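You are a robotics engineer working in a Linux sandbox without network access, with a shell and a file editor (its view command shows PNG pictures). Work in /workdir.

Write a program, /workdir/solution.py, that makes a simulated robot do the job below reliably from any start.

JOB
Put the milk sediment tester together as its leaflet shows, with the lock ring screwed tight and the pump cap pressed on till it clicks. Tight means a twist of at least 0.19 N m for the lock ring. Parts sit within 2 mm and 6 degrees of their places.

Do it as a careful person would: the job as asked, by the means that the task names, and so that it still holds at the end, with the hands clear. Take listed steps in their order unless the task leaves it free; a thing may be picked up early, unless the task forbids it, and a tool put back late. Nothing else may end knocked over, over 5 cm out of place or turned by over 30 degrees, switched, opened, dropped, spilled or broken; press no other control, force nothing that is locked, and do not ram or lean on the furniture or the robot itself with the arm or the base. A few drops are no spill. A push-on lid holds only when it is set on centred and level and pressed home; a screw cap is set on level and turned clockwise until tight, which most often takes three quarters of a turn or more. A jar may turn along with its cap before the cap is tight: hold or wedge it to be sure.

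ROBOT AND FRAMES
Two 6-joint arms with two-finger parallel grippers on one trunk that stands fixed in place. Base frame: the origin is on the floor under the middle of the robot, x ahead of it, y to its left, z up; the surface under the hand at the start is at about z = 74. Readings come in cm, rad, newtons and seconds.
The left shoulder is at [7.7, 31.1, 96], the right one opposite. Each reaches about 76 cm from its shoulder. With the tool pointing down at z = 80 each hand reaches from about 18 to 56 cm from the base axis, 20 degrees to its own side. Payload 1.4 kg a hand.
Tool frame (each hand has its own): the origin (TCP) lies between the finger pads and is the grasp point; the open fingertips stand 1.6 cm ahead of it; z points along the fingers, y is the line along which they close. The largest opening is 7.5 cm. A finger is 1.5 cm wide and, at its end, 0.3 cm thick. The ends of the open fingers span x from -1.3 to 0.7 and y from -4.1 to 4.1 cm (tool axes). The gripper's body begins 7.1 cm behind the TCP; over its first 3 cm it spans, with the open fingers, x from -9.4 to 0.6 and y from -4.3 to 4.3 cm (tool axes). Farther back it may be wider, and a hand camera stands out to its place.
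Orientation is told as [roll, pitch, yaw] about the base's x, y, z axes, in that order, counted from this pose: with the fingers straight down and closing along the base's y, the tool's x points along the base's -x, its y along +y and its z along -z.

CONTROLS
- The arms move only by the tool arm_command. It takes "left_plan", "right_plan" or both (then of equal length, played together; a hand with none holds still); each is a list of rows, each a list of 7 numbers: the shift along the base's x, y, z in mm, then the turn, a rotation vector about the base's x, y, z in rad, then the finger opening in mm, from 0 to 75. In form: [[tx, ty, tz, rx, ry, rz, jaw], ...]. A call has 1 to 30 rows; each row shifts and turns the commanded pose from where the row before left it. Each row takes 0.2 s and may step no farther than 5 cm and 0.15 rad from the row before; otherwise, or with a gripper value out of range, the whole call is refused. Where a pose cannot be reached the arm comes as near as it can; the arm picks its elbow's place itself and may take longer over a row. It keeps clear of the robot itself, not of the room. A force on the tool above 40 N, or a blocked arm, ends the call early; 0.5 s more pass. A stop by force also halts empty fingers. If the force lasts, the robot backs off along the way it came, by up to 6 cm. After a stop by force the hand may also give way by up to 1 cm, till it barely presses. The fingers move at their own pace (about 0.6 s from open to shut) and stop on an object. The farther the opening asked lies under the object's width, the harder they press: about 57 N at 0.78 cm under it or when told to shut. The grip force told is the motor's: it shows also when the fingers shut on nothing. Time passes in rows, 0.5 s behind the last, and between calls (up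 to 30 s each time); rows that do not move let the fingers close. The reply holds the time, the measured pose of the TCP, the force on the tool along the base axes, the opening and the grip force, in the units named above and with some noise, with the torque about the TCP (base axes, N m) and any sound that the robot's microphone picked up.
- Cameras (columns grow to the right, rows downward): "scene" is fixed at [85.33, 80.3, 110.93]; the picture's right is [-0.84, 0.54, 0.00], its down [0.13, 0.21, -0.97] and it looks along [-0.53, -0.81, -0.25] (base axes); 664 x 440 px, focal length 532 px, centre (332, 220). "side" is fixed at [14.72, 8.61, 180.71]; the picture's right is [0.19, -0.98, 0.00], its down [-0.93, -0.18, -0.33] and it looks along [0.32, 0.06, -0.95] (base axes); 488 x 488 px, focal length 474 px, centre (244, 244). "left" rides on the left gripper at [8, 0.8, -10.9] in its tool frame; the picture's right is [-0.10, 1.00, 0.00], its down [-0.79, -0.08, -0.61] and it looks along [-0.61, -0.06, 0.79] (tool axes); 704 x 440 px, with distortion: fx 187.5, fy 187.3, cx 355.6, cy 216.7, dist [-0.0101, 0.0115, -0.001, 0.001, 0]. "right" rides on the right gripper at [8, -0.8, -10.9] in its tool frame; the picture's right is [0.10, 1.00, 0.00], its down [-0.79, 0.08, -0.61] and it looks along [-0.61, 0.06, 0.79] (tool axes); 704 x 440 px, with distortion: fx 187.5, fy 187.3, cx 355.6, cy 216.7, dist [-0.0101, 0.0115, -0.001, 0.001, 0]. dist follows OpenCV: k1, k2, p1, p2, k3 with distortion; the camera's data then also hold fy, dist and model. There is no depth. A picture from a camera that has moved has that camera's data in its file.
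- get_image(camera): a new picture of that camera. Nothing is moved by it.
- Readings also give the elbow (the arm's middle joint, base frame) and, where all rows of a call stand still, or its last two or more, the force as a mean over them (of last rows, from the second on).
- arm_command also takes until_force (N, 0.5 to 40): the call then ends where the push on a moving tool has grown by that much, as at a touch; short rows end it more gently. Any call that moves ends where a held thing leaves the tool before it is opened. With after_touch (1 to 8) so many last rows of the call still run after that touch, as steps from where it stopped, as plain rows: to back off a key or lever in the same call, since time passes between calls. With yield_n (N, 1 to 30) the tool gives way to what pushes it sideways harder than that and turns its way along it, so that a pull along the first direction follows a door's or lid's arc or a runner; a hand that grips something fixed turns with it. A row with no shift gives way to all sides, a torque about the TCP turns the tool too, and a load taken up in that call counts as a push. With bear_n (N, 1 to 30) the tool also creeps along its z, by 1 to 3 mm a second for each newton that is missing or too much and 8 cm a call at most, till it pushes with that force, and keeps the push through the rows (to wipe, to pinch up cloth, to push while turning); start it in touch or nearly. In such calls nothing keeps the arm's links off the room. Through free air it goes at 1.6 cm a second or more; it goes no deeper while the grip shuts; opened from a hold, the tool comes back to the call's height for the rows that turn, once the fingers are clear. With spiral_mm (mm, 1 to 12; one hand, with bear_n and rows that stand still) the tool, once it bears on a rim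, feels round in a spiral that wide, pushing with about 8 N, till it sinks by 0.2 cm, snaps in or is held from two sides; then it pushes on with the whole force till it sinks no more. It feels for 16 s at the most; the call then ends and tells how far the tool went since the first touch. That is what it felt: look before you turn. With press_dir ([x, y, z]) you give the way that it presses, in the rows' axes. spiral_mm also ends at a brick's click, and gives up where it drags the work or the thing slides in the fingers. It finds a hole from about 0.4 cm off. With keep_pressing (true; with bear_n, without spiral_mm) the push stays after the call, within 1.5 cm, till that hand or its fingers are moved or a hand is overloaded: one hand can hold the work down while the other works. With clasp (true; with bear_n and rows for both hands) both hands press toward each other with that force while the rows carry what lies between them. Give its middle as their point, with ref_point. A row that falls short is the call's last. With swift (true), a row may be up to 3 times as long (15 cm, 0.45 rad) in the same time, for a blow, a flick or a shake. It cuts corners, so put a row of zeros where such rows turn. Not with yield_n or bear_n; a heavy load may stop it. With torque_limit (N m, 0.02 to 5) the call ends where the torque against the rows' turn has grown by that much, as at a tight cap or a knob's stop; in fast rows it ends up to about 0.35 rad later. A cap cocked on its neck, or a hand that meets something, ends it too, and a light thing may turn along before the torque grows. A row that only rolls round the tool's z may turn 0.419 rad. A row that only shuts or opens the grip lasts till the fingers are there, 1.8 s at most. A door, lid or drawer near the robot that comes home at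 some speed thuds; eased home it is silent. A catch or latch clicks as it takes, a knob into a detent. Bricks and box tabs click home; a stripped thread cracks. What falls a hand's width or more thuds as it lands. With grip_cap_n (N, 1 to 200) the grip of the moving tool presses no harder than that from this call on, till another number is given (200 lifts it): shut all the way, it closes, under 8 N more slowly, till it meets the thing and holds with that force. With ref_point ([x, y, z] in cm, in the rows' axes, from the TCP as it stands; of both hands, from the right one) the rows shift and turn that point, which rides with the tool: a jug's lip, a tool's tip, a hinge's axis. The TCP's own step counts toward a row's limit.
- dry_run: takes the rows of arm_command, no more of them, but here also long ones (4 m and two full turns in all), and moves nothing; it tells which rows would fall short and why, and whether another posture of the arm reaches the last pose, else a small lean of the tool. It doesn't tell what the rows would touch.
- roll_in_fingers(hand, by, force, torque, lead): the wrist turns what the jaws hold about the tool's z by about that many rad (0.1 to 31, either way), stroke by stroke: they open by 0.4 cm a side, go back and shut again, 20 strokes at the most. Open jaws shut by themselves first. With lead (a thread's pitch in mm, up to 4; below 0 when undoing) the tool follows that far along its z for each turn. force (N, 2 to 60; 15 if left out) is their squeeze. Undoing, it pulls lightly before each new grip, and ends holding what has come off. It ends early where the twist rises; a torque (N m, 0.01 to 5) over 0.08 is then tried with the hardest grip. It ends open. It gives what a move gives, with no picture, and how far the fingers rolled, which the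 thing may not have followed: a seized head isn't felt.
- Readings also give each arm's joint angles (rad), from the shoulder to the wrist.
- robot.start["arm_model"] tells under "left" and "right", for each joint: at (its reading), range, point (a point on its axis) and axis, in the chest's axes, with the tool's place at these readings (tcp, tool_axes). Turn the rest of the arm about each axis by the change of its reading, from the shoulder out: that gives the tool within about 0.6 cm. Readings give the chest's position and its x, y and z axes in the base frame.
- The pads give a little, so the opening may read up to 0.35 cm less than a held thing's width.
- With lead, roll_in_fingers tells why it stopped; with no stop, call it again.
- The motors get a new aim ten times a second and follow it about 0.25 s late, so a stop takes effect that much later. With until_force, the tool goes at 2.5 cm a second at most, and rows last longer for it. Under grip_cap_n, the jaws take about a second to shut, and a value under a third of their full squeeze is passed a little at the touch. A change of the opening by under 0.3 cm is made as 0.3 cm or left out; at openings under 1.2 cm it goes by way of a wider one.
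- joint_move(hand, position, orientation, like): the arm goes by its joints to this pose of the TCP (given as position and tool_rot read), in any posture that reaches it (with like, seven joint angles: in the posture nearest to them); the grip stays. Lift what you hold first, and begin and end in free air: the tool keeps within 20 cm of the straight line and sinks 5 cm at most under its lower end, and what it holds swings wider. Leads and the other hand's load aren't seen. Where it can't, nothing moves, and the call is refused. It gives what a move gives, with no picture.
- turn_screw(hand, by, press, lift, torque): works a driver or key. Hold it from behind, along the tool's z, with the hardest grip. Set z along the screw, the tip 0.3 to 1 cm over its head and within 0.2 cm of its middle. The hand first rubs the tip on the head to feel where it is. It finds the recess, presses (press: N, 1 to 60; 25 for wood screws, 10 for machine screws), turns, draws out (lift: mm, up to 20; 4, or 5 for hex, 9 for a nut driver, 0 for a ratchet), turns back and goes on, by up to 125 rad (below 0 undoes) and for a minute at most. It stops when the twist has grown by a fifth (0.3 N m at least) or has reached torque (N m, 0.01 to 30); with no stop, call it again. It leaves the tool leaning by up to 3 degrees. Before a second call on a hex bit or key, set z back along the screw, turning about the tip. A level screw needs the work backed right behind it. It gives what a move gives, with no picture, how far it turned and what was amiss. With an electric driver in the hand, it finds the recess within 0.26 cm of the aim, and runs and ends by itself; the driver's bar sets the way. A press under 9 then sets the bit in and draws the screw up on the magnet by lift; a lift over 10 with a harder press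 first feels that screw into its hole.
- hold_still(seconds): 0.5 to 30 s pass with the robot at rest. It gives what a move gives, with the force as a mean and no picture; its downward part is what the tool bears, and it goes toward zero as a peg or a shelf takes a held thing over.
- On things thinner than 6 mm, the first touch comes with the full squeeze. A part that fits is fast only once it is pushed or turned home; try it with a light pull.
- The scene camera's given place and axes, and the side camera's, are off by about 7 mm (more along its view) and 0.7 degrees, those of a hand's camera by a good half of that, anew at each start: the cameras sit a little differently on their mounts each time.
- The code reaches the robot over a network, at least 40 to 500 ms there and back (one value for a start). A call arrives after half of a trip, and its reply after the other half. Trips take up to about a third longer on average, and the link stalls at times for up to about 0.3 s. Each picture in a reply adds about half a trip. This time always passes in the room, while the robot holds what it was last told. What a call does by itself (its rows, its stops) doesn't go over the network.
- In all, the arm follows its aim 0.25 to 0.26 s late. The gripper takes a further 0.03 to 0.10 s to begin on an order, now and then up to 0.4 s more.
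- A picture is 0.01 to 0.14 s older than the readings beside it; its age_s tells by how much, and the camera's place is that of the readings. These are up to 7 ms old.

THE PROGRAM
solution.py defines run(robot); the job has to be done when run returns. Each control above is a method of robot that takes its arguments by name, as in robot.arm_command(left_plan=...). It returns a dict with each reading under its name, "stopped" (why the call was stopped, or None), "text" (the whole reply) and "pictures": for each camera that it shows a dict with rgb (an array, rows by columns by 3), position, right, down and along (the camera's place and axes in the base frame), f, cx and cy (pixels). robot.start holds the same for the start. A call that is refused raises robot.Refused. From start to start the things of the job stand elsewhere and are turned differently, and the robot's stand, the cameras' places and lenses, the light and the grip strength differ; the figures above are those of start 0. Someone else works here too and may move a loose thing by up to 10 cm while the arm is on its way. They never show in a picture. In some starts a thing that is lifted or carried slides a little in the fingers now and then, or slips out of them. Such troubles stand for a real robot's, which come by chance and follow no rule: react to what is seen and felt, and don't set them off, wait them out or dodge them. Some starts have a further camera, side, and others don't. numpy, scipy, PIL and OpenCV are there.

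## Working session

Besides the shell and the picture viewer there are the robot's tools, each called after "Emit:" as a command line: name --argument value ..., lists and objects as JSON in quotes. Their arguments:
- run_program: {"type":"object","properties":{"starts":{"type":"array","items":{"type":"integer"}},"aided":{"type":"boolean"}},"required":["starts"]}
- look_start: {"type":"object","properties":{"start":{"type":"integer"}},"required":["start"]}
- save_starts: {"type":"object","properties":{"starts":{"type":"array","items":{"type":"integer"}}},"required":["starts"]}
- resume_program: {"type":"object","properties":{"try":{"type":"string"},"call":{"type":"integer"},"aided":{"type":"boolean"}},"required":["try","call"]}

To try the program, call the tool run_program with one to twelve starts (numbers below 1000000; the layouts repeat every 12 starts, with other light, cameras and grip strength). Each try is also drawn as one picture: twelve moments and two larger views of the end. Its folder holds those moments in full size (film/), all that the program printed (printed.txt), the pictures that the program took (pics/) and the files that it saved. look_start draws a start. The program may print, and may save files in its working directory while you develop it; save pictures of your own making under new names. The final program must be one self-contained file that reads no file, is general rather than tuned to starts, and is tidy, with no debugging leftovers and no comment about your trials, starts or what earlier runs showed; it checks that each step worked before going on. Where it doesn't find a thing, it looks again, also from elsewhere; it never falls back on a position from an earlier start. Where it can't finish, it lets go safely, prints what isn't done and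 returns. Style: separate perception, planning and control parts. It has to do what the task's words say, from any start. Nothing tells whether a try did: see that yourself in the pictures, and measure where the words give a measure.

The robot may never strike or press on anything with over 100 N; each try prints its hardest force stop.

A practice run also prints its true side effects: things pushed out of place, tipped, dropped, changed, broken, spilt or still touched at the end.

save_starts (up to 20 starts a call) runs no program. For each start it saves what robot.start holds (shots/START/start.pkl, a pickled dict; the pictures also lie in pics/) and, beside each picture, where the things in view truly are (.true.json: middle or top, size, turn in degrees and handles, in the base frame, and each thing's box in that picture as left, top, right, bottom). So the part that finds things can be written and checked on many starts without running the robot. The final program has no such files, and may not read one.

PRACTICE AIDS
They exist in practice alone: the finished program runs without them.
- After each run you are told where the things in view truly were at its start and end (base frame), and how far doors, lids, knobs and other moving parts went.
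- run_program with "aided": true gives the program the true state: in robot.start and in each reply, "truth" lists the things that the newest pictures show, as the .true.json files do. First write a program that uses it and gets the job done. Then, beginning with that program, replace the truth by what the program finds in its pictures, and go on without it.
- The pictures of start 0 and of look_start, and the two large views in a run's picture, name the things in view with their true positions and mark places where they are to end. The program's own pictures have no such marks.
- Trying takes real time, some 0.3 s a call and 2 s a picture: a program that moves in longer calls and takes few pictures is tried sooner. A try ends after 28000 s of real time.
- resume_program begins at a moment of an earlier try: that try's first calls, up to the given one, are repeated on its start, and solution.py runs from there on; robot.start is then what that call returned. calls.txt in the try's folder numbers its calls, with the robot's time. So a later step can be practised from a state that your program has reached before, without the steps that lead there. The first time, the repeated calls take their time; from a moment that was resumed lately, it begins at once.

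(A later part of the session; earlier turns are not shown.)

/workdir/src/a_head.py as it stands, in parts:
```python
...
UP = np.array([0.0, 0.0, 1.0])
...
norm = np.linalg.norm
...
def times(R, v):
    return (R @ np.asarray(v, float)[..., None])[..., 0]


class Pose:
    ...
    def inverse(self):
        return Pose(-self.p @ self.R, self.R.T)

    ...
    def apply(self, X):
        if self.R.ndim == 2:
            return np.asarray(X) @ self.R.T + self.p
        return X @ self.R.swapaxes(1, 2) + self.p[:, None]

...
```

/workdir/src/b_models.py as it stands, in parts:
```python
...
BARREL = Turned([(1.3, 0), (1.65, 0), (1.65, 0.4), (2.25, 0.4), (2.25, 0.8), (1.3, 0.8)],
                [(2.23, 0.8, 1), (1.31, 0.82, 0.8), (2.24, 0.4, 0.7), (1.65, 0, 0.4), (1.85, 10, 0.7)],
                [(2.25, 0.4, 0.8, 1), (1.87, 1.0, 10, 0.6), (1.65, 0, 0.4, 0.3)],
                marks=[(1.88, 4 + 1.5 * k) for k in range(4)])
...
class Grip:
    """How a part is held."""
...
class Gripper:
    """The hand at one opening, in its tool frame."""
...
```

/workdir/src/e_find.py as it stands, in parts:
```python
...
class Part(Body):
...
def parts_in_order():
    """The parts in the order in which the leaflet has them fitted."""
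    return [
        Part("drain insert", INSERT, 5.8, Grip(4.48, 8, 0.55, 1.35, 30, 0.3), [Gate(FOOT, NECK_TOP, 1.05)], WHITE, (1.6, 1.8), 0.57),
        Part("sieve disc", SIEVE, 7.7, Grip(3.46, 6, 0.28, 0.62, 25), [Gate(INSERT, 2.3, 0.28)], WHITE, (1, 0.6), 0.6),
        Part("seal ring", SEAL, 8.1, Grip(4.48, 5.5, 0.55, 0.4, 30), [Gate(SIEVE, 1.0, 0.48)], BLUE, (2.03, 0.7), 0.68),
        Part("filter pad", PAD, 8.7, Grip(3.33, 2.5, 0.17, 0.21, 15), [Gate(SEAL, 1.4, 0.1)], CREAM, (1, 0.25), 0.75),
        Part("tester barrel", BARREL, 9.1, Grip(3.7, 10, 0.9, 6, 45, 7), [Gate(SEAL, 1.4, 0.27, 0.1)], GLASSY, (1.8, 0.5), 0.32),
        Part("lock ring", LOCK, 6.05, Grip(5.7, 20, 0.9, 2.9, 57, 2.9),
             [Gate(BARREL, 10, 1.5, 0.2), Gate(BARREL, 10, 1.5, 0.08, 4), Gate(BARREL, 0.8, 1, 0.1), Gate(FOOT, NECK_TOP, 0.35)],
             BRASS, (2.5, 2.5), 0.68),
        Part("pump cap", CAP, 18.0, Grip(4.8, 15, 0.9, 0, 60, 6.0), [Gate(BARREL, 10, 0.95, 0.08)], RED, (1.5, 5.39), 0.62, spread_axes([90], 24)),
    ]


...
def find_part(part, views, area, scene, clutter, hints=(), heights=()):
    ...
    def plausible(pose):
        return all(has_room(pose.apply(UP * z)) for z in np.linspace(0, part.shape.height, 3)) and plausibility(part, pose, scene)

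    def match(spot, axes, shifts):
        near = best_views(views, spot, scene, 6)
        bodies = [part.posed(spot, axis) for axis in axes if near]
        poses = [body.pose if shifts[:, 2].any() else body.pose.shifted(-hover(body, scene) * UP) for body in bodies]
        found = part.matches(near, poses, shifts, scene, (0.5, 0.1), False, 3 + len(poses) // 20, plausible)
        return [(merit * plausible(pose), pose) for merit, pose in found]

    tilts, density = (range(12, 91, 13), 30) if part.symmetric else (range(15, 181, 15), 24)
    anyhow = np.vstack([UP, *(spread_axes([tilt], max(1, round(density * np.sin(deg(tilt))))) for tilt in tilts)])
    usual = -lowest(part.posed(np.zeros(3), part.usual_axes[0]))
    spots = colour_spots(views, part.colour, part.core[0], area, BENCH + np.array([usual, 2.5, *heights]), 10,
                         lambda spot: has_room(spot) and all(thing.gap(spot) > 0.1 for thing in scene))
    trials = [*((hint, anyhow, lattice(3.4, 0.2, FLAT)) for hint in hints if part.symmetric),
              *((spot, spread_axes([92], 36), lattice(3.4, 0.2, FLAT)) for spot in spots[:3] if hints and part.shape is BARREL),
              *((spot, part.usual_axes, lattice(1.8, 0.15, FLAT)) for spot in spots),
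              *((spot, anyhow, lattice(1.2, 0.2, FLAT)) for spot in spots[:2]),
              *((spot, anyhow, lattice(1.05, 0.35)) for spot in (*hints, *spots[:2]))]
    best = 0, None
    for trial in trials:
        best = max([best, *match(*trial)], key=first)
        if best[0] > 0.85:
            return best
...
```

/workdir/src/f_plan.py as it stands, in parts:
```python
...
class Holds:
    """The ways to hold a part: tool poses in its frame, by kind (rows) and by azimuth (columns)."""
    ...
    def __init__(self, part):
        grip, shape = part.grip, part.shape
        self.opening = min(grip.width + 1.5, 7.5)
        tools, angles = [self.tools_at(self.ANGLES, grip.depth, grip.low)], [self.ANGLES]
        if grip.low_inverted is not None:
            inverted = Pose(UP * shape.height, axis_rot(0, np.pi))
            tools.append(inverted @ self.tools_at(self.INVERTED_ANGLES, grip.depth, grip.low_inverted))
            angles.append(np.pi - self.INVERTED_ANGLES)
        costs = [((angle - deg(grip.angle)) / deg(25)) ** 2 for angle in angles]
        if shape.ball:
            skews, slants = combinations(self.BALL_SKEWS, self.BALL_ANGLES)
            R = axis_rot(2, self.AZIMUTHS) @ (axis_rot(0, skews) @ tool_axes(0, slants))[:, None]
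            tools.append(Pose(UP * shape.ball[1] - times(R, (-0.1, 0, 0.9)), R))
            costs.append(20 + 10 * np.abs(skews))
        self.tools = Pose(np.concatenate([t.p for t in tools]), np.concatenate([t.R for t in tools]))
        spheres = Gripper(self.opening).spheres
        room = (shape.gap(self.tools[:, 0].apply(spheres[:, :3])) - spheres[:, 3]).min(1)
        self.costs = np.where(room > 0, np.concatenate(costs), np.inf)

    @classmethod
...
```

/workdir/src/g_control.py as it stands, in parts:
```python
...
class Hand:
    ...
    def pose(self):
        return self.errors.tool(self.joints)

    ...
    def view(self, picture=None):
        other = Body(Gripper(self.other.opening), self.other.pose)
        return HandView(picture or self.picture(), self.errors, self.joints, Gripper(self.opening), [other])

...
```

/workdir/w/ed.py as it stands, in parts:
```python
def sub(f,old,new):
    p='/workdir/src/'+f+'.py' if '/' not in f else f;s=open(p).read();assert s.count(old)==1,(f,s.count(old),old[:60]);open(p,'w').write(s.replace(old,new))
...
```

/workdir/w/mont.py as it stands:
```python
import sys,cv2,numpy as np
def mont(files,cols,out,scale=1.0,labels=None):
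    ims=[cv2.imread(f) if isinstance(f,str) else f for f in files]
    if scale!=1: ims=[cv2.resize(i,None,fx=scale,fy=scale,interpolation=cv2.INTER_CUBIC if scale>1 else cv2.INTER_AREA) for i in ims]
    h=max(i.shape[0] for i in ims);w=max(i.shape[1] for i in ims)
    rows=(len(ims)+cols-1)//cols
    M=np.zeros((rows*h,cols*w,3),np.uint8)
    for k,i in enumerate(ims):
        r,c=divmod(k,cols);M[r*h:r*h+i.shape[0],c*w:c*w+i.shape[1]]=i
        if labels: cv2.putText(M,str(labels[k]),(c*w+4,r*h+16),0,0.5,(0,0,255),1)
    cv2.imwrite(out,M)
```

View /workdir/runs/050_start226/film.png

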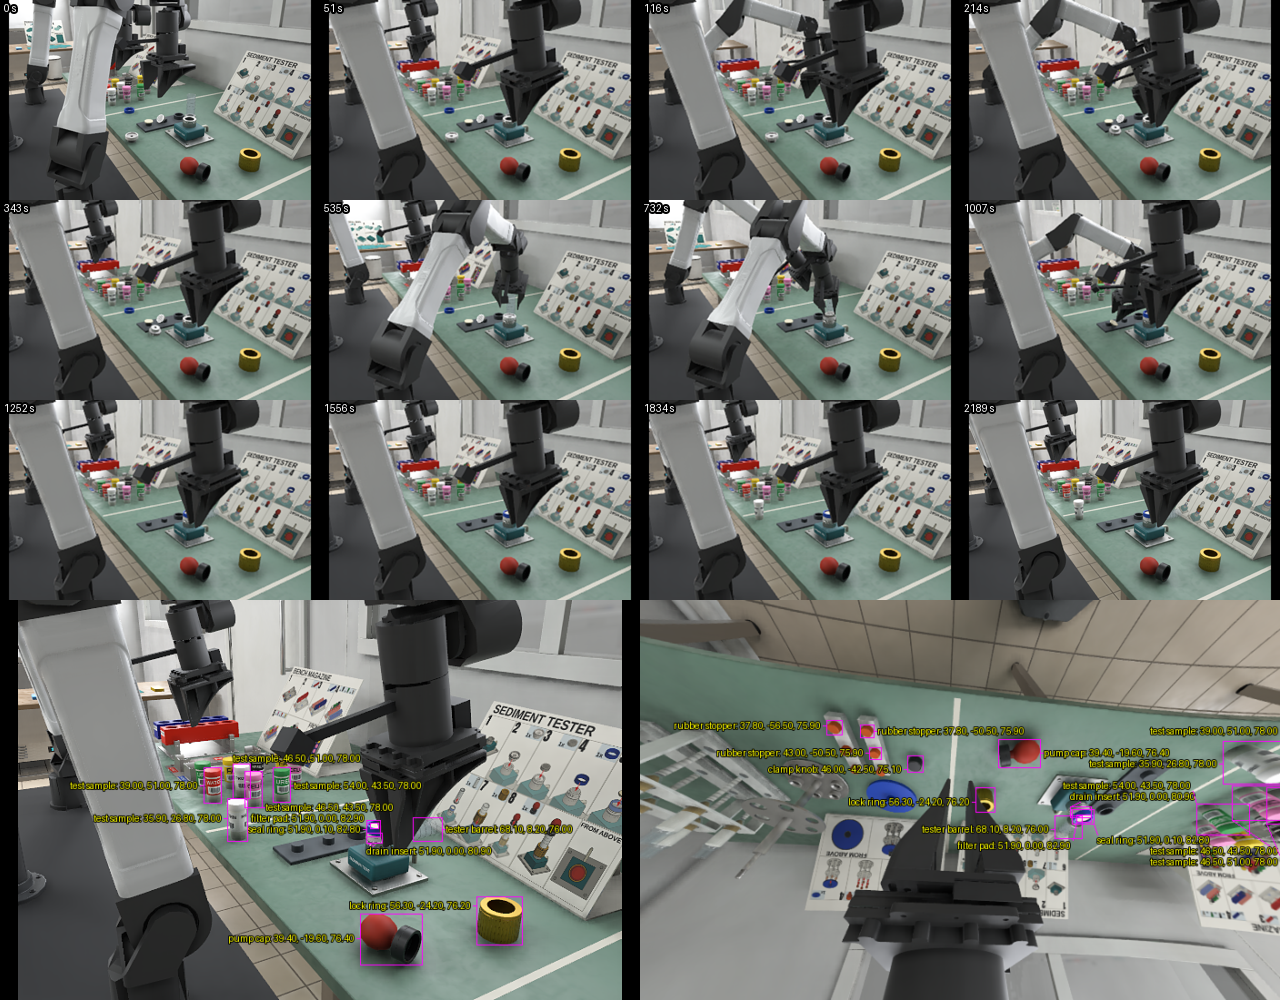

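```bash
cd /workdir; sed -n 1,365p src/b_models.py | grep -v "^$" | cut -c1-200
```

```text
# ======================================================================================
# Models
# ======================================================================================
STEP, DARK_LINE = 0, 1  # kinds of edges in a picture
def edge_rows(points, tangents, kind=STEP, weight=1.0, label=0):
    """Edge samples as rows of point, tangent, kind, weight and label."""
    n = len(points)
    return np.c_[points, np.broadcast_to(tangents, (n, 3)), np.tile([kind, weight, label], (n, 1))]
def line_edge(a, b, spacing, **how):
    a, b = np.asarray(a, float), np.asarray(b, float)
    n = max(2, int(norm(b - a) / spacing))
    return edge_rows(a + (b - a) * ((np.arange(n) + 0.5) / n)[:, None], unit(b - a), **how)
def circle_edge(centre, u, v, radius, spacing, **how):
    n = int(np.clip(2 * np.pi * radius / spacing, 10, 120))
    t = (np.arange(n) * 2 * np.pi / n)[:, None]
    return edge_rows(centre + radius * (np.cos(t) * u + np.sin(t) * v), np.cos(t) * v - np.sin(t) * u, **how)
def grazing_normals(eye, point, direction, radius):
    """Normals of a cylinder along its two outlines, as seen from the eye."""
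    d = eye - point
    d = d - (d @ direction) * direction
    c = radius / max(norm(d), 1e-9)
    if c >= 1:
        return []
    u = unit(d)
    return [c * u + s * np.sqrt(1 - c * c) * np.cross(direction, u) for s in (1, -1)]
def outside(excess):
    """Signed distance from a box, given how far a point lies beyond each pair of its faces."""
    return norm(excess.clip(min=0), axis=-1) + excess.max(-1).clip(max=0)
class Convex:
    """A convex solid that may hide things from a camera."""
    def __init__(self, corners):
        self.planes = np.unique(ConvexHull(corners).equations.round(6), axis=0)
    def hides(self, X, eye, margin=0.0):
        start = X @ self.planes[:, :3].T + self.planes[:, 3] - margin
        rate = (eye - X) @ self.planes[:, :3].T
        t = -start / np.where(np.abs(rate) < 1e-9, 1e-9, rate)
        enter = np.where(rate < 0, t, 0).max(1).clip(min=0)
        leave = np.where(rate >= 0, t, 1).min(1).clip(max=1)
        return enter < leave
def box_corners(low, high):
    return np.array(list(itertools.product(*zip(low, high))), float)
class Turned:
    """A body of revolution about its z axis, with its foot at z = 0.
    outline: its opaque cross-section as (r, z) corners; circles: (r, z, weight) of its rims;
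    walls: (r, z0, z1, weight) of its outer walls; marks: (r, z) of printed rings; ball: (r, z, half height);
    creases: the share of its weight that a rim keeps where it lies between two visible faces.
    """
    CELL = 0.025
    def __init__(self, outline, circles, walls, marks=(), ball=None, creases=1.0):
        self.outline, self.circles, self.walls = np.array(outline, float), circles, walls
        self.marks, self.ball, self.creases = marks, ball, creases
        self.radius = self.outline[:, 0].max()
        self.height = max(self.outline[:, 1].max(), max(w[2] for w in walls), sum(ball[1:]) if ball else 0)
        self.drums = [w[:3] for w in walls]
        grid = np.zeros((int(self.height / self.CELL) + 6, int(self.radius / self.CELL) + 6), np.uint8)
        cv2.fillPoly(grid, [np.round(self.outline / self.CELL + [0, 2]).astype(np.int32)], 1)
        if ball:
            r, z, half = (round(size / self.CELL) for size in ball)
            cv2.ellipse(grid, (0, z + 2), (r, half), 0, 0, 360, 1, -1)
        self.solid = cv2.erode(grid, np.ones((3, 3), np.uint8)).astype(bool)
    def hides(self, X, eye):
        centre, reach = UP * self.height / 2, np.hypot(self.radius, self.height / 2)
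        ray = unit(eye - X)
        middle = ((centre - X) * ray).sum(1)
        half = np.sqrt((reach ** 2 - ((centre - X) ** 2).sum(1) + middle ** 2).clip(min=0))
        near, far = (middle - half).clip(min=0.06), np.minimum(middle + half, norm(eye - X, axis=1))
        hidden, test = np.zeros(len(X), bool), np.flatnonzero(far > near)
        if len(test):
            t = near[test, None] + (far - near)[test, None] * np.linspace(0, 1, 48) ** 1.5
            P = X[test, None] + t[..., None] * ray[test, None]
            i = np.round(P[..., 2] / self.CELL + 2).astype(int).clip(0, self.solid.shape[0] - 1)
            j = np.round(np.hypot(P[..., 0], P[..., 1]) / self.CELL).astype(int).clip(0, self.solid.shape[1] - 1)
            hidden[test] = self.solid[i, j].any(1)
        return hidden
    def gap(self, X):
        """Distance of points from the body, taken as solid within its walls."""
        r, z = np.hypot(X[..., 0], X[..., 1]), X[..., 2]
        gaps = [outside(np.stack([r - radius, np.maximum(z0 - z, z - z1)], -1)) for radius, z0, z1 in self.drums]
        if self.ball:
            gaps.append(np.hypot(r, (np.abs(z - self.ball[1]) - self.ball[2] + self.ball[0]).clip(min=0)) - self.ball[0])
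        return np.min(gaps, 0)
    def edges(self, eye, spacing):
        ex, ey = np.eye(3)[:2]
        rows = [circle_edge(UP * z, ex, ey, r, spacing, weight=w, label=k) for k, (r, z, w) in enumerate(self.circles)]
        for rim in rows:
            facing = (eye - rim[:, :3]) * (rim[:, :3] - UP * self.height / 2)
            rim[(facing[:, :2].sum(1) > 0) & (facing[:, 2] > 0), 7] *= self.creases
        rows += [circle_edge(UP * z, ex, ey, r, spacing, kind=DARK_LINE, label=20 + k) for k, (r, z) in enumerate(self.marks)]
        for k, (r, z0, z1, w) in enumerate(self.walls):
            rows += [line_edge(r * n + UP * z0, r * n + UP * z1, spacing, weight=w, label=40 + k)
                     for n in grazing_normals(eye, np.zeros(3), UP, r)]
        if self.ball:
            sizes, centre = np.array(self.ball)[[0, 0, 2]], UP * self.ball[1]
            toward = (eye - centre) / sizes
            c, R = min(1 / norm(toward), 0.99), sizes[:, None] * rot_between(UP, unit(toward))
            rows.append(circle_edge(centre + c * R[:, 2], R[:, 0], R[:, 1], np.sqrt(1 - c * c), spacing / sizes[0], label=60))
        rows = np.vstack(rows)
        return rows[~self.hides(rows[:, :3], eye)]
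class Block:
    """A box with rounded edges, standing on z = 0, centred on the z axis."""
    def __init__(self, size, rounding, creases, foot=1.0):
        self.half, self.rounding, self.creases, self.foot = np.array(size) / 2, rounding, creases, foot
        self.centre = UP * size[2] / 2
        inner = self.half - 0.3 * rounding - 0.03
        self.solid = Convex(box_corners(self.centre - inner, self.centre + inner))
    def hides(self, X, eye):
        return self.solid.hides(X, eye)
    def gap(self, X):
        return outside(np.abs(X - self.centre) - self.half)
    def edges(self, eye, spacing):
        rows, core, axes = [], self.half - self.rounding, np.eye(3)
        for k, si, sj in itertools.product(range(3), (1, -1), (1, -1)):
            a, b, along = si * axes[(k + 1) % 3], sj * axes[(k + 2) % 3], axes[k]
            middle = self.centre + (a + b) * core
            normals = [n for n in grazing_normals(eye, middle, along, self.rounding) if n @ a >= 0 and n @ b >= 0]
            weight = self.foot if (a + b)[2] < 0 else 1.0
            label = k + 3 * int((a + b)[2] < 0)
            if not normals and self.creases and min((eye - middle) @ a, (eye - middle) @ b) > 0:
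                normals, weight, label = [unit(a + b)], self.creases, label + 6
            for n in normals:
                point, length = middle + self.rounding * n, core[k] - 0.2
                if length > 0.3:
                    rows.append(line_edge(point - length * along, point + length * along, spacing, weight=weight, label=label))
        return np.vstack(rows) if rows else np.zeros((0, 9))
class Group:
    """Several shapes, each at its own offset."""
    def __init__(self, *members):
        self.members = [(shape, np.array(offset, float)) for shape, offset in members]
    def hides(self, X, eye, but=None):
        hidden = np.zeros(len(X), bool)
        for k, (shape, offset) in enumerate(self.members):
            if k != but:
                hidden |= shape.hides(X - offset, eye - offset)
        return hidden
    def gap(self, X):
        return np.min([shape.gap(X - offset) for shape, offset in self.members], 0)
    def edges(self, eye, spacing):
        parts = []
        for k, (shape, offset) in enumerate(self.members):
            rows = shape.edges(eye - offset, spacing)
            rows[:, :3] += offset
            rows[:, 8] += 100 * k
            parts.append(rows[~self.hides(rows[:, :3], eye, but=k)])
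        return np.vstack(parts)
def tube(inner, outer, height):
    return [(inner, 0), (outer, 0), (outer, height), (inner, height)]
def plain_disc(radius, height, foot, creases):
    return Turned(tube(0, radius, height), [(radius, height, 1), (radius, 0, foot)], [(radius, 0, height, 1)], creases=creases)
# The tester's foot, with x toward the leaflet, and the tray that stands beside it.
NECK_TOP = 7.0
NECK = Turned(tube(1.6, 2.33, 2.4), [(2.34, 2.4, 1), (1.58, 2.4, 1)], [(2.33, 0.2, 2.2, 0.7)])
FOOT = Group((Block((11.87, 13.8, 0.8), 0.1, 0.25, 0.4), (0, 0, 0)),
             (Block((8.2, 8.2, 3.58), 0.6, 0, 0.7), (0, 0, 0.8)),
             (NECK, (0, 0, 4.6)))
DRAIN = np.array([8.5, 0.0, 0.0])  # where the foot's drain tube runs down into the bench
POST = Turned(tube(0, 1.1, 1.6), [(1.1, 0, 0.3), (1.1, 1.56, 0.2)], [(1.1, 0, 1.6, 0.7)])
CUP = Turned(tube(1.5, 2.0, 1.6), [(2.0, 1.6, 0.5), (1.5, 1.6, 0.5)], [(2.0, 0, 1.6, 0.7)])
TRAY = Group((Block((21, 8.05, 0.65), 0.08, 0.5, 0.7), (0, 0, 0.03)),
             (POST, (-7, 0, 0.6)), (POST, (0, 0, 0.6)), (CUP, (7, 0, 0.6)))
TRAY_BESIDE_FOOT = Pose((-2, 14, 0))
FLAT_TOPS = {FOOT: (0.83, 4.41), TRAY: (0.68, 2.2)}  # the heights at which a loose part may lie on them
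LEAFLET_WIDTH = 44
INSERT = Turned([(0.5, 0), (1.55, 0), (1.55, 1.2), (2.25, 1.2), (2.25, 2.3), (1.8, 2.3), (1.8, 1.9), (0.5, 1.9)],
                [(2.24, 2.3, 1), (1.83, 2.27, 0.6), (2.25, 1.2, 1), (1.55, 0.03, 0.7), (0.5, 1.9, 0.5), (0.5, 0, 0.5)],
                [(2.24, 1.2, 2.3, 1), (1.55, 0, 1.2, 1)])
SIEVE = plain_disc(1.73, 1.0, 0.6, 1)
SEAL = Turned(tube(1.8, 2.25, 1.4), [(2.24, 1.36, 1), (1.8, 1.38, 0.7), (2.24, 0.04, 1), (1.8, 0.04, 1)], [(2.25, 0, 1.4, 1)])
PAD = plain_disc(1.675, 0.4, 1, 0.3)
BARREL = Turned([(1.3, 0), (1.65, 0), (1.65, 0.4), (2.25, 0.4), (2.25, 0.8), (1.3, 0.8)],
                [(2.23, 0.8, 1), (1.31, 0.82, 0.8), (2.24, 0.4, 0.7), (1.65, 0, 0.4), (1.85, 10, 0.7)],
                [(2.25, 0.4, 0.8, 1), (1.87, 1.0, 10, 0.6), (1.65, 0, 0.4, 0.3)],
                marks=[(1.88, 4 + 1.5 * k) for k in range(4)])
LOCK = Turned([(2.4, 0), (2.88, 0), (2.88, 4.5), (1.96, 4.5), (1.96, 4.0), (2.4, 4.0)],
              [(2.85, 4.5, 1), (1.95, 4.5, 1), (2.88, 0.03, 1), (2.42, 0, 0.5)], [(2.89, 0, 4.3, 1)], marks=[(2.87, 4.0)])
CAP = Turned([(1.95, 0), (2.37, 0), (2.37, 1.9), (0.8, 1.9), (0.8, 3.5), (0, 3.5), (0, 1.2), (1.95, 1.2)],
             [(2.37, 0, 1), (2.37, 1.9, 0.8), (1.97, 0, 0.3)], [(2.37, 0, 1.9, 1)], ball=(2.45, 5.39, 2.73))
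COLLAR = plain_disc(2.37, 1.9, 1, 1)  # the black part of the cap
@dataclasses.dataclass
class Grip:
    """How a part is held."""
    width: float
    force: float  # N
    depth: float  # of the part's axis in the fingers
    low: float  # how far down on the part the fingertips reach
    angle: float  # the best one between the fingers and the part's axis, in degrees
    low_inverted: float = None  # like low, for a part that may come to stand on its head
@dataclasses.dataclass
class Gate:
    """A narrow place on a part's way down: own (a height on the part) passes height on its mate, and depth more."""
    mate: object
    height: float
    depth: float
    play: float = 0.07
    own: float = 0.0
def beads(*knots):
    """Overlapping spheres (x, y, z, r) along a line through the given ones."""
    rows = [np.array(knots[0], float)[None]]
    for a, b in zip(np.array(knots, float), np.array(knots[1:], float)):
        n = int(np.ceil(norm(b[:3] - a[:3]) / (0.35 + 0.6 * (a[3] + b[3]))))
        rows.append(np.linspace(a, b, n + 1)[1:])
    return np.vstack(rows)
class Gripper:
    """The hand at one opening, in its tool frame."""
    CORNER = np.array([0.6, 0.0, 1.6])  # of a fingertip, on the side of the camera
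    TIP = np.array([0.55, 0.0, 1.75])  # where the shut fingers touch
    REACH = np.array([(0.92, 0, 1.68), (-0.9, 0, 1.68)])  # the fingertips' corners, with a margin
    GRASP = np.array([(0, 0, 1, 1.6), (1, 0, 0, 0.6), (-0.77, 0, 0.64, 1.52), (0, 1, 0, 0.4), (0, -1, 0, 0.4)])  # planes round where they pinch
    OUTLINE = ([(0.6, 0.29, 1.5), (0.6, 0.51, 0.3), (0.6, 0.67, -0.7), (0.6, 1.0, -1.7), (0.6, 2.22, -4.6)],
               [(-0.6, 0.02, 1.5), (-1.23, 0.01, 0.8), (-1.98, 0.03, 0), (-4.68, 0.21, -3)],
               [(0.6, 0.06, 1.6), (0.6, 0.18, 1.6)])  # of a finger: its outer edge, its inner edge and its tip
    FINGER = np.vstack([beads((0.48, 0, 1.6, 0.12), (0.3, 0, -0.7, 0.3), (-0.6, 0, -5.6, 1.2), (-8.2, 0, -5.9, 1.2)),
                        beads((0, 0, 1.6, 0.12), (-0.6, 0, 1.6, 0.12), (-2.4, 0, -0.8, 0.3), (-5.6, 0, -4.2, 0.8)),
                        beads((-0.8, 0, 0, 0.25), (-3.0, 0, -4.0, 0.9))])
    BODY = np.vstack([*(beads((-0.9, y, -8.3, 1.5), (-7.9, y, -8.3, 1.5)) for y in (-3, 0, 3)),
                      beads((-4.4, 0, -12, 3), (-4.4, 0, -17, 3)),
                      beads((0, 0, -12, 0.7), (7, 0, -12, 0.7)), [(8.7, 0, -11.8, 1.7)]])
    def __init__(self, opening):
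        self.half = h = opening / 2
        tip = box_corners((-0.65, 0, 1.55), (0.6, 0.28, 1.6))
        neck = box_corners((-2.7, 0.05, -0.75), (0.6, 0.68, -0.7))
        root = [(-5.5, 0.2, -3.7), *box_corners((-9.2, 0.2, -7), (0.6, 2.5, -5.2))]
        self.pieces = [Convex((np.array(piece) + (0, h, 0)) * (1, side, 1)) for piece in ([*tip, *neck], [*neck, *root]) for side in (1, -1)]
        self.pieces += [Convex(box_corners((-9.4, -4.6, -9.5), (0.7, 4.6, -5.7))), Convex(box_corners((-7.3, -3, -22), (-1.5, 3, -9)))]
        finger = self.FINGER + np.outer(h + self.FINGER[:, 3], (0, 1, 0, 0))
        self.spheres = np.vstack([finger, finger * (1, -1, 1, 1), self.BODY])
        self.spheres[:, 3] += np.minimum(0.07 * norm(self.spheres[:, [0, 2]] - (0, 1.6), axis=1), 0.8)
    def hides(self, X, eye, margin=0.1):
        return np.any([piece.hides(X, eye, margin) for piece in self.pieces], 0)
    def edges(self, eye, spacing):
        """The fingers' outline as the hand's own camera sees it."""
        lines = [(np.array(line) + (0, self.half, 0)) * (1, side, 1) for line in self.OUTLINE for side in (1, -1)]
        return np.vstack([line_edge(a, b, spacing) for line in lines for a, b in zip(line, line[1:])])
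class Arm:
    """Kinematics of one arm: a swivel, three parallel hinges, a sideways hinge and a roll."""
    STIFFNESS = np.array([80, 80, 80, 10, 10, 10.0])  # N m per rad
    def __init__(self, model, chest):
        used = [0, 1, 3, 4, 5, 6]
        at, point = np.array(model["at"])[used], np.array(model["point"])[used] + chest
        self.limits = np.array(model["range"])[used]
        self.base = point[0] * (1, 1, 0)
        tool = Pose(np.array(model["tcp"]) + chest, orthonormal(np.array(model["tool_axes"]).T))
        wrist = point[5] + ((point[4] - point[5]) @ tool.axis) * tool.axis
        self.wrist_in_tool = tool.local(wrist)
        chain = np.array([((p - self.base) @ level(heading_of(wrist - self.base)), p[2]) for p in (*point[1:4], wrist)])
        self.shoulder, links = chain[0], np.diff(chain, axis=0)
        self.lengths = norm(links, axis=1)
        self.slants = wrapped(np.arctan2(*links.T) - np.cumsum(at[1:4]))
    def joint_points(self, q):
        """Shoulder, elbow, the wrist's hinge and the wrist's middle."""
        angles = np.cumsum(q[..., 1:4], -1) + self.slants
        links = self.lengths[:, None] * np.stack([np.sin(angles), np.cos(angles)], -1)
        chain = self.shoulder + np.concatenate([0 * links[..., :1, :], np.cumsum(links, -2)], -2)
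        return self.base + chain[..., :1] * level(q[..., :1]) + chain[..., 1:] * UP
    def hinge_axes(self, q):
        return axis_rot(2, q[..., 0]) @ axis_rot(1, q[..., 1:4].sum(-1) - np.pi)
    def forward(self, q):
        R = self.hinge_axes(q) @ axis_rot(0, np.pi / 2 - q[..., 4]) @ axis_rot(2, -q[..., 5]) @ TOOL_DOWN
        return Pose(self.joint_points(q)[..., 3, :] - times(R, self.wrist_in_tool), R)
    def inverse(self, pose):
        """Joint angles for the pose, with the elbow up; out of reach they have the arm stretched."""
        wrist = pose.p + times(pose.R, self.wrist_in_tool) - self.base
        swivel = heading_of(wrist)
        M = axis_rot(2, -swivel) @ pose.R @ TOOL_DOWN
        pitch = np.arctan2(M[..., 0, 2], M[..., 2, 2]) + np.pi
        upper, fore, last = self.lengths
        r = np.hypot(wrist[..., 0], wrist[..., 1]) - self.shoulder[0] - last * np.sin(pitch + self.slants[2])
        z = wrist[..., 2] - self.shoulder[1] - last * np.cos(pitch + self.slants[2])
        bend = np.arccos(((r * r + z * z - upper ** 2 - fore ** 2) / (2 * upper * fore)).clip(-1, 1))
        lift = np.arctan2(r, z) - np.arctan2(fore * np.sin(bend), upper + fore * np.cos(bend))
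        second, third = lift - self.slants[0], lift + bend - self.slants[1]
        return np.stack([swivel, second, third - second, pitch - third,
                         np.pi / 2 + np.arcsin(M[..., 1, 2].clip(-1, 1)), -np.arctan2(M[..., 1, 0], M[..., 1, 1])], -1)
    def leeway(self, q):
        """How far the joints are from their nearest limit; the elbow must stay well bent."""
        to_limits = np.minimum(q - self.limits[:, 0], self.limits[:, 1] - q).min(-1)
        return np.minimum(to_limits, 0.5 * (q[..., 2] - deg(28)))
    def axes(self, q):
        """The joints' axes and a point on each."""
        hinge, points = self.hinge_axes(q), self.joint_points(q)
        axes = np.stack([UP + 0 * hinge[..., 0], *[hinge[..., 1]] * 3, -hinge[..., 0], self.forward(q).axis], -2)
        return axes, np.concatenate([self.base + 0 * points[..., :1, :], points, points[..., 3:, :]], -2)
    def jacobian(self, q, point):
        axes, through = self.axes(q)
        return np.vstack([np.cross(axes, point - through).T, axes.T])
    def weight_torques(self, q):
        """Roughly what the arm's own weight asks of each joint, in N m."""
        (axes, at), tool = self.axes(q), self.forward(q)
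        masses = [(1.0, at[..., 1:3, :].mean(-2), 1), (1.0, at[..., 2:4, :].mean(-2), 2), (0.4, at[..., 3, :], 2),
                  (0.4, at[..., 4, :], 4), (0.7, tool.p + times(tool.R, (-4, 0, -10)), 5)]
        return sum(0.098 * mass * (np.cross(UP, middle[..., None, :] - at) * axes).sum(-1) * (np.arange(6) <= last)
                   for mass, middle, last in masses)
    def link_spheres(self, q):
        """Spheres round the forearm and the wrist's motors: their middles and radii."""
        _, elbow, hinge, wrist = np.moveaxis(self.joint_points(q), -2, 0)
        outward = self.hinge_axes(q)[..., 0]
        middles = [elbow + t * (hinge - elbow) for t in (0, 0.25, 0.5, 0.75, 1)] + [wrist + 3 * outward, wrist + 6 * outward]
        return np.stack(middles, -2), np.array([6, 6, 6, 6, 5.5, 4.2, 4.2])
```

```bash
cd /workdir/w; cat dbg.py t25.py t62.py t65.py
```

```text
from lib import *
import time
exec(compile(open('/workdir/w/hooks.py').read(),'hooks','exec'))
_CONST={id(v):k for k,v in list(globals().items()) if isinstance(v,(Turned,Group,Colour)) or k=='_new'}
def records(f):
    out=[]
    with open(f,'rb') as fh:
        while True:
            try: out.append(pickle.load(fh))
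            except (EOFError,pickle.UnpicklingError): return out
def rundir(r): return glob.glob(f'/workdir/runs/{r}')[0]
SN={}
def snap(r,n):
    if r not in SN: SN[r]={s[0]:s for s in records(rundir(r)+'/snaps.pkl')}
    s=SN[r][n];P,a,k=_loads(s[2]);return P,a,k,s[3]
def rec(r): return records(rundir(r)+'/rec.pkl')
START=pickle.load(open('/workdir/shots/5/start.pkl','rb'))
ARMS={n:Arm(START['arm_model'][n],np.array(START['chest position'])) for n in HANDS}
def rpose(r,n):
    roll,pitch,yaw=r[n+'_tool_rot'];return Pose(r[n+'_position'],tool_axes(yaw,-pitch,roll))
S_=_S;loads=_loads
import os
def refresh(P,r=None):
    if r and P.__dict__.get('clutter') is None: P.clutter=find_clutter(snap(r,2)[1][1],P.foot)
    P.__dict__.setdefault('clutter',np.zeros((0,3)))
    P.__dict__.setdefault('borders',{1:39.,-1:39.})
    fresh={p.name:p for p in parts_in_order()}
    for p in P.parts:
        for k in('grip','gates','clarity','core','probes','colour'): setattr(p,k,getattr(fresh[p.name],k))
        p.__dict__.setdefault('doubt',0.15)
from dbg import *
# show snapshots: run n1 n2 ...   (each view plain and with overlay)
ims=[];half=float(os.environ.get('H',0));size=int(os.environ.get('S',300))
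for n in map(int,sys.argv[2:]):
    P,a,k,T=snap(sys.argv[1],n);name=SN[sys.argv[1]][n][1];part,views=a[:2];refresh(P)
    r=getattr(P,name)(*a,**k);sc=P.others(part)
    t=T.get(part.name)
    if part.pose is None: part.pose=r[1]
    print(n,name,r if name!='search' else r[0],'edges %.2f n=%.0f'%agreement(views,part,sc),'colour %.2f'%part.colour.votes(views,part.pose.apply(part.probes),sc,True).mean(),t and (part.middle-t['centre'])*10,t and t['tilt'])
    for v in views[:2]:
        o=[Outline(v,b,P.things) for b in P.things]
        for oo in ((),o): ims.append(zoomv(v,part.middle,half or max(3.5,part.shape.height*.7),oo,size))
mont(ims,min(len(ims),4),'a.png')
from dbg import *
import dbg
R=sys.argv[1]
for n in map(int,sys.argv[2:]):
    P,a,k,T=snap(R,n);part,views=a[:2];refresh(P)
    f=Part.matches;rows=[]
    def g(s,near,poses,shifts,scene,*a,**k):
        r=f(s,near,poses,shifts,scene,*a,**k)
        if r:
            m,p=max(r,key=lambda x:x[0]*plausibility(s,x[1],scene));print('  %.2f pl %.2f'%(m,plausibility(s,p,scene)),p.p,'tilt %.0f'%np.degrees(angle_between(p.axis,UP)),len(poses),len(shifts),np.round([norm(v.pose.p-p.p) for v in near]),np.round([s.merits([v],[Body(s.shape,p)],scene)[0] for v in near],2))
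        return r
    Part.matches=g;t=time.time();m,pose=P.search(part,views);Part.matches=f
    print(n,m,pose and pose.p,T[part.name]['centre'],'%.0fs'%(time.time()-t))
from dbg import *
for x in sys.argv[1:]:
    r,_,ns=x.partition(':')
    if not ns.replace(',','').isdigit():
        snap(r,1);ns=[n for n,s in SN[r].items() if s[1]=='search' and n<9 and loads(s[2])[1][0].name.startswith(ns)]
    else: ns=map(int,ns.split(','))
    for n in ns:
        P,a,k,T=snap(r,n);refresh(P,r);part=a[0];t0=time.time();m,pose=P.search(*a);t=T.get(part.name)
        print(r[-3:],n,part.name[:6],len(a[1]),'%.2f'%m,pose and t and np.round((pose.apply(UP*part.shape.height/2)-t['centre'])*10),pose and 'tilt %.0f/%s'%(np.degrees(angle_between(pose.axis,UP)),t and t.get('tilt')),'%.0fs'%(time.time()-t0),flush=True)
    SN.pop(r)
```

```bash
cd /workdir/w; export OMP_NUM_THREADS=1 OPENBLAS_NUM_THREADS=1; H=12 S=320 python3 t25.py 050_start226 7; python3 t62.py 050_start226 7; cat ed.py
```

```text
7 search 0.9796803770906091 edges 0.46 n=85 colour 0.46 [-279.68 -444.67   79.43] 92
  0.72 pl 1.00 [62.95  8.09 76.21] tilt 92 36 1225 [22. 23.] [0.74 0.7 ]
  0.46 pl 1.00 [ 44.62 -31.75  76.21] tilt 91 36 1225 [49.] [0.46]
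  0.11 pl 1.00 [65.64 -8.95 76.26] tilt 92 36 1225 [33. 19.] [-0.02  0.15]
  0.27 pl 1.00 [69.33 10.63 73.98] tilt 1 1 625 [28. 29.] [0.18 0.36]
  0.74 pl 1.00 [ 42.99 -34.23  74.09] tilt 2 1 625 [52.] [0.74]
  0.22 pl 1.00 [ 69.2  -15.08  73.94] tilt 1 1 625 [40. 24.] [-0.02  0.28]
  0.21 pl 1.00 [ 66.29 -12.43  74.03] tilt 1 1 625 [22. 37.] [0.23 0.03]
  0.21 pl 1.00 [ 45.67 -17.55  74.1 ] tilt 1 1 625 [37.] [0.21]
  0.39 pl 1.00 [69.65 33.97 73.96] tilt 2 1 625 [47.] [0.39]
  0.31 pl 1.00 [ 39.96 -42.52  73.99] tilt 2 1 625 [60.] [0.31]
  0.32 pl 1.00 [70.5  10.66 74.01] tilt 0 1 625 [28. 30.] [0.28 0.34]
  0.56 pl 1.00 [54.83 52.58 74.12] tilt 6 1 625 [62.] [0.56]
  0.49 pl 1.00 [63.11  8.08 76.12] tilt 89 184 169 [22. 23.] [0.5  0.47]
  0.70 pl 0.70 [ 43.9  -32.87  74.46] tilt 16 184 169 [51.] [0.7]
  0.47 pl 1.00 [62.7   8.01 76.16] tilt 90 184 343 [22. 23.] [0.58 0.36]
  0.59 pl 0.71 [63.04  7.82 75.81] tilt 90 184 343 [23. 23.] [0.64 0.52]
  1.07 pl 0.70 [ 42.35 -34.82  79.47] tilt 28 184 343 [51.] [1.07]
  1.40 pl 0.70 [ 41.96 -34.98  79.51] tilt 25 24 729 [51.] [1.4]
7 0.9796803770906091 [ 41.96 -34.98  79.51] [67.9, 8.9, 76.1] 23s
def sub(f,old,new):
    p='/workdir/src/'+f+'.py' if '/' not in f else f;s=open(p).read();assert s.count(old)==1,(f,s.count(old),old[:60]);open(p,'w').write(s.replace(old,new))
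def between(f,a,b,new):
    p='/workdir/src/'+f+'.py' if '/' not in f else f;s=open(p).read();assert s.count(a)==1,(a,s.count(a));i=s.index(a);j=s.index(b,i) if b else len(s);open(p,'w').write(s[:i]+new+s[j:])
```

View /workdir/w/a.png

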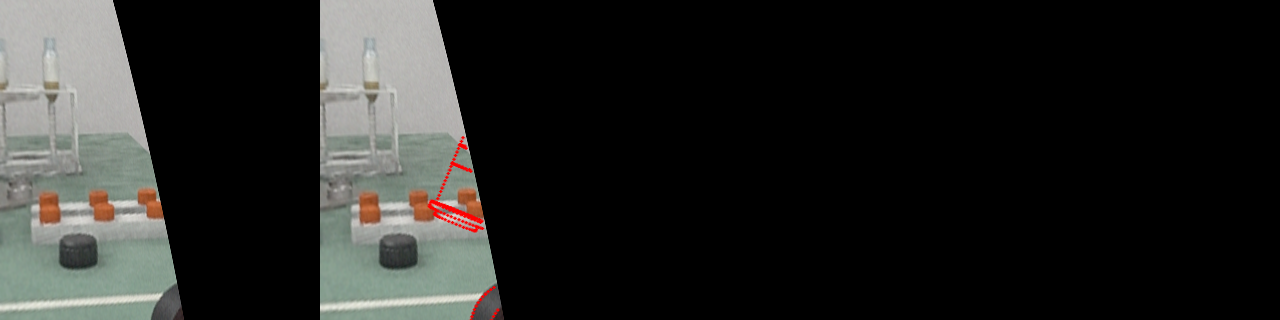

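```bash
cd /workdir/w; export OMP_NUM_THREADS=1 OPENBLAS_NUM_THREADS=1; cat > e1.py <<'EOF'
from ed import *
sub('e_find','''        return [(merit * plausible(pose), pose) for merit, pose in found]
''','''        evidence = sum(min(25 / norm(view.pose.p - spot), 1) ** 2 for view in near)  # few or far views are easily fooled
        return [(min(merit, 0.5 + 0.25 * evidence) * plausible(pose), pose) for merit, pose in found]
''')
sub('e_find','for spot in spots[:3] if hints and part.shape is BARREL)','for spot in (*spots[:3], *hints) if hints and part.shape is BARREL)')
sub('e_find','Grip(3.7, 10, 0.9, 6, 45, 7)','Grip(3.7, 10, 0.9, 6, 45, 4.8)')
sub('f_plan','''        self.costs = np.where(room > 0, np.concatenate(costs), np.inf)
''','''        if shape is BARREL:  # the flange is wider than the tube, and must stay out of the fingers
            flange = self.tools[:, 0].inverse.apply([0.6 * UP])[:, 0]
            room = np.minimum(room, (flange @ Gripper.GRASP[:3, :3].T - Gripper.GRASP[:3, 3]).max(1) - 1.8)
        self.costs = np.where(room > 0, np.concatenate(costs), np.inf)
''')
EOF
python3 e1.py; sed -n 1,154p ../src/a_head.py | grep -v "^$" | sed -n 20,130p; cat lib.py | head -30
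```

```text
UP = np.array([0.0, 0.0, 1.0])
TOOL_DOWN = np.diag([-1.0, 1.0, -1.0])
deg = np.radians
norm = np.linalg.norm
def first(pair):
    return pair[0]
def unit(v):
    return v / np.maximum(norm(v, axis=-1, keepdims=True), 1e-12)
def rot(vector):
    return cv2.Rodrigues(np.asarray(vector, float))[0]
def rot_vector(R):
    v = np.array([R[2, 1] - R[1, 2], R[0, 2] - R[2, 0], R[1, 0] - R[0, 1]]) / 2
    s, c = norm(v), (np.trace(R) - 1) / 2
    if c < -0.99:
        return cv2.Rodrigues(R)[0].ravel()
    return v * (np.arctan2(s, c) / s if s > 1e-9 else 1.0)
def rot_between(a, b):
    """The least rotation that takes the unit vector a to b."""
    v = np.cross(a, b)
    if norm(v) < 1e-9:
        return np.eye(3) if a @ b > 0 else rot(np.pi * unit(np.cross(a, [0.3, 1.0, 0.1])))
    return rot(unit(v) * np.arctan2(norm(v), a @ b))
def angle_between(a, b):
    return np.arctan2(norm(np.cross(a, b)), a @ b)
def orthonormal(M):
    u, _, vt = np.linalg.svd(M)
    return u @ vt
def axis_rot(k, angle):
    """The rotation about axis k (0, 1, 2 for x, y, z), for one angle or an array of them."""
    c, s, i, j = np.cos(angle), np.sin(angle), (k + 1) % 3, (k + 2) % 3
    R = np.zeros(np.shape(angle) + (3, 3))
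    R[..., k, k], R[..., i, i], R[..., j, j], R[..., j, i], R[..., i, j] = 1, c, c, s, -s
    return R
def tool_axes(heading, tilt, lean=0.0):
    """Tool axes with the fingers tilted from straight down toward heading, and leaning sideways."""
    return axis_rot(2, heading) @ axis_rot(1, -tilt) @ axis_rot(0, lean) @ TOOL_DOWN
def heading_of(v):
    return np.arctan2(v[..., 1], v[..., 0])
def level(heading):
    """The horizontal unit vector with this heading."""
    return axis_rot(2, heading)[..., 0]
def wrapped(angle):
    return (angle + np.pi) % (2 * np.pi) - np.pi
def combinations(*values):
    """Every combination of the given values, as one flat array for each of them."""
    return [a.ravel() for a in np.meshgrid(*values, indexing="ij")]
def lattice(reach, step, axes=np.eye(3)):
    ticks = np.arange(-round(reach / step), round(reach / step) + 1) * step
    return np.array(combinations(*[ticks] * len(axes))).T @ np.asarray(axes)
def times(R, v):
    return (R @ np.asarray(v, float)[..., None])[..., 0]
class Pose:
    """A rigid transform, or an array of them."""
    def __init__(self, p=(0, 0, 0), R=np.eye(3)):
        self.p, self.R = np.array(p, float), np.array(R, float)
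    def __matmul__(self, other):
        return Pose(self.p + times(self.R, other.p), self.R @ other.R)
    def __getitem__(self, index):
        return Pose(self.p[index], self.R[index])
    @property
    def inverse(self):
        return Pose(-self.p @ self.R, self.R.T)
    @property
    def axis(self):
        return self.R[..., 2]
    def apply(self, X):
        if self.R.ndim == 2:
            return np.asarray(X) @ self.R.T + self.p
        return X @ self.R.swapaxes(1, 2) + self.p[:, None]
    def local(self, X):
        return (np.asarray(X) - self.p) @ self.R
    def shifted(self, shift):
        return Pose(self.p + shift, self.R)
    def turned(self, R, about):
        return Pose(about + times(R, self.p - about), R @ self.R)
    def stepped(self, step):
        return Pose(self.p + step[:3], rot(step[3:]) @ self.R)
    def minus(self, other):
        """The step (shift, rotation vector) that leads from other to this pose."""
        return np.r_[self.p - other.p, rot_vector(self.R @ other.R.T)]
class Failure(Exception):
    """A step that did not work out."""
class DeadEnd(Exception):
    """A state from which the job can't be finished."""
import glob,pickle,sys
sys.path.insert(0,'/workdir/w')
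for _f in sorted(glob.glob('/workdir/src/*.py')): exec(compile(open(_f).read(),_f,'exec'))
from mont import mont
np.set_printoptions(precision=2,suppress=True,linewidth=200)
def zoomv(v,c,half,outlines=(),out=480,gam=0.75,found=False):
    "virtual upright pinhole view centred on c"
    c=np.array(c,float);z=c-v.pose.p;dist=norm(z);z=z/dist;x=unit(np.cross(z,UP));V=np.array([x,np.cross(z,x),z]).T
    f=out/2/(half/dist);g=(np.arange(out)-out/2)/f
    D=np.stack([*np.meshgrid(g,g),np.ones((out,out))],-1)@V.T
    uv=v.project(v.pose.p+D*10).astype(np.float32)
    im=cv2.remap(v.rgb[:,:,::-1].copy(),uv,None,cv2.INTER_CUBIC);im=(255*(im/255.)**gam).astype(np.uint8)
    for o in outlines:
        if o.view is not v or not len(o.points): continue
        P=(o.place()[0]-v.pose.p)@V
        for a in P[:,:2]/P[:,2:]*f+out/2: cv2.circle(im,tuple(np.round(a*4).clip(-1e5,1e5).astype(int).tolist()),4,(0,0,255),-1,cv2.LINE_AA,2)
    return im
def overlay(v,outlines,k=1.4):
    im=cv2.resize(v.rgb[:,:,::-1],None,fx=k,fy=k,interpolation=cv2.INTER_CUBIC)
    for o in outlines:
        if o.view is v and len(o.points):
            for a in (o.place()[1]+.5)*k-.5: cv2.circle(im,tuple(np.round(a*4).astype(int).tolist()),3,(0,0,255),-1,cv2.LINE_AA,2)
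    return im[::-1,::-1].copy()
def labelstats(outs,names):
    "per edge label: least-squares offset outward (dr) and up (dz), in mm"
    acc={}
    for o in outs:
        X,uv,n=o.place();m=o.misses();P=o.points.copy();sh=o.body.shape
        if isinstance(sh,Group): P=P-np.array([sh.members[int(l//100)][1] for l in o.label])
        rad=P*[1,1,0];t=o.tangents
```

```bash
cd /workdir/w; export OMP_NUM_THREADS=1 OPENBLAS_NUM_THREADS=1; cat > e1.py <<'EOF'
from ed import *
sub('f_plan','flange = self.tools[:, 0].inverse.apply([0.6 * UP])[:, 0]','flange = times(self.tools.R[:, 0].swapaxes(1, 2), 0.6 * UP - self.tools.p[:, 0])')
EOF
python3 e1.py; cat > t80.py <<'EOF'
from dbg import *
b=parts_in_order()[4];h=Holds(b);print(np.c_[np.degrees(np.r_[Holds.ANGLES,np.pi-Holds.INVERTED_ANGLES]),h.costs].round(1).tolist())
EOF
python3 t80.py; python3 t65.py 050_start226:2,7,9,10,39,40,41,47,51 046_start226:tester 046_start228:tester 046_start229:tester
```

```text
[[-90.0, 29.2], [-75.0, 23.0], [-60.0, 17.6], [-45.0, 13.0], [-30.0, 9.0], [-20.0, 6.8], [-10.0, 4.8], [0.0, 3.2], [10.0, 2.0], [20.0, 1.0], [25.0, 0.6], [30.0, 0.4], [35.0, 0.2], [40.0, 0.0], [45.0, 0.0], [50.0, 0.0], [53.0, 0.1], [56.0, 0.2], [59.0, 0.3], [62.0, 0.5], [66.0, 0.7], [70.0, 1.0], [75.0, 1.4], [80.0, 2.0], [90.0, 3.2], [258.0, 72.6], [246.0, 64.6], [235.0, 57.8], [225.0, 51.8], [215.0, inf], [180.0, inf], [160.0, inf], [150.0, inf], [140.0, inf], [130.0, inf], [124.0, inf], [114.0, inf], [102.0, inf]]
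226 2 tester 4 0.95 [ 0. -2. -1.] tilt 92/92 4s
226 7 tester 2 0.72 [-0. -1. -1.] tilt 92/92 25s
226 9 tester 2 0.48 [-303. -611.   -1.] tilt 95/92 29s
226 10 tester 3 0.56 [ 7. 31.  0.] tilt 92/92 40s
226 39 tester 2 0.71 [-319.  176.   29.] tilt 6/92 29s
226 40 tester 4 0.75 [-4.  3.  2.] tilt 87/92 47s
226 41 tester 6 0.82 [-0. -2. -1.] tilt 92/92 82s
226 47 tester 2 0.81 [-0. -1. -0.] tilt 92/92 41s
226 51 tester 2 0.85 [ 0. -1. -1.] tilt 92/92 43s
226 7 tester 12 0.75 [-1. -1. -1.] tilt 0/0 53s
228 7 tester 12 1.07 [-0. -1.  1.] tilt 0/0 2s
229 7 tester 12 0.91 [ 1.  1. -1.] tilt 0/0 2s
```

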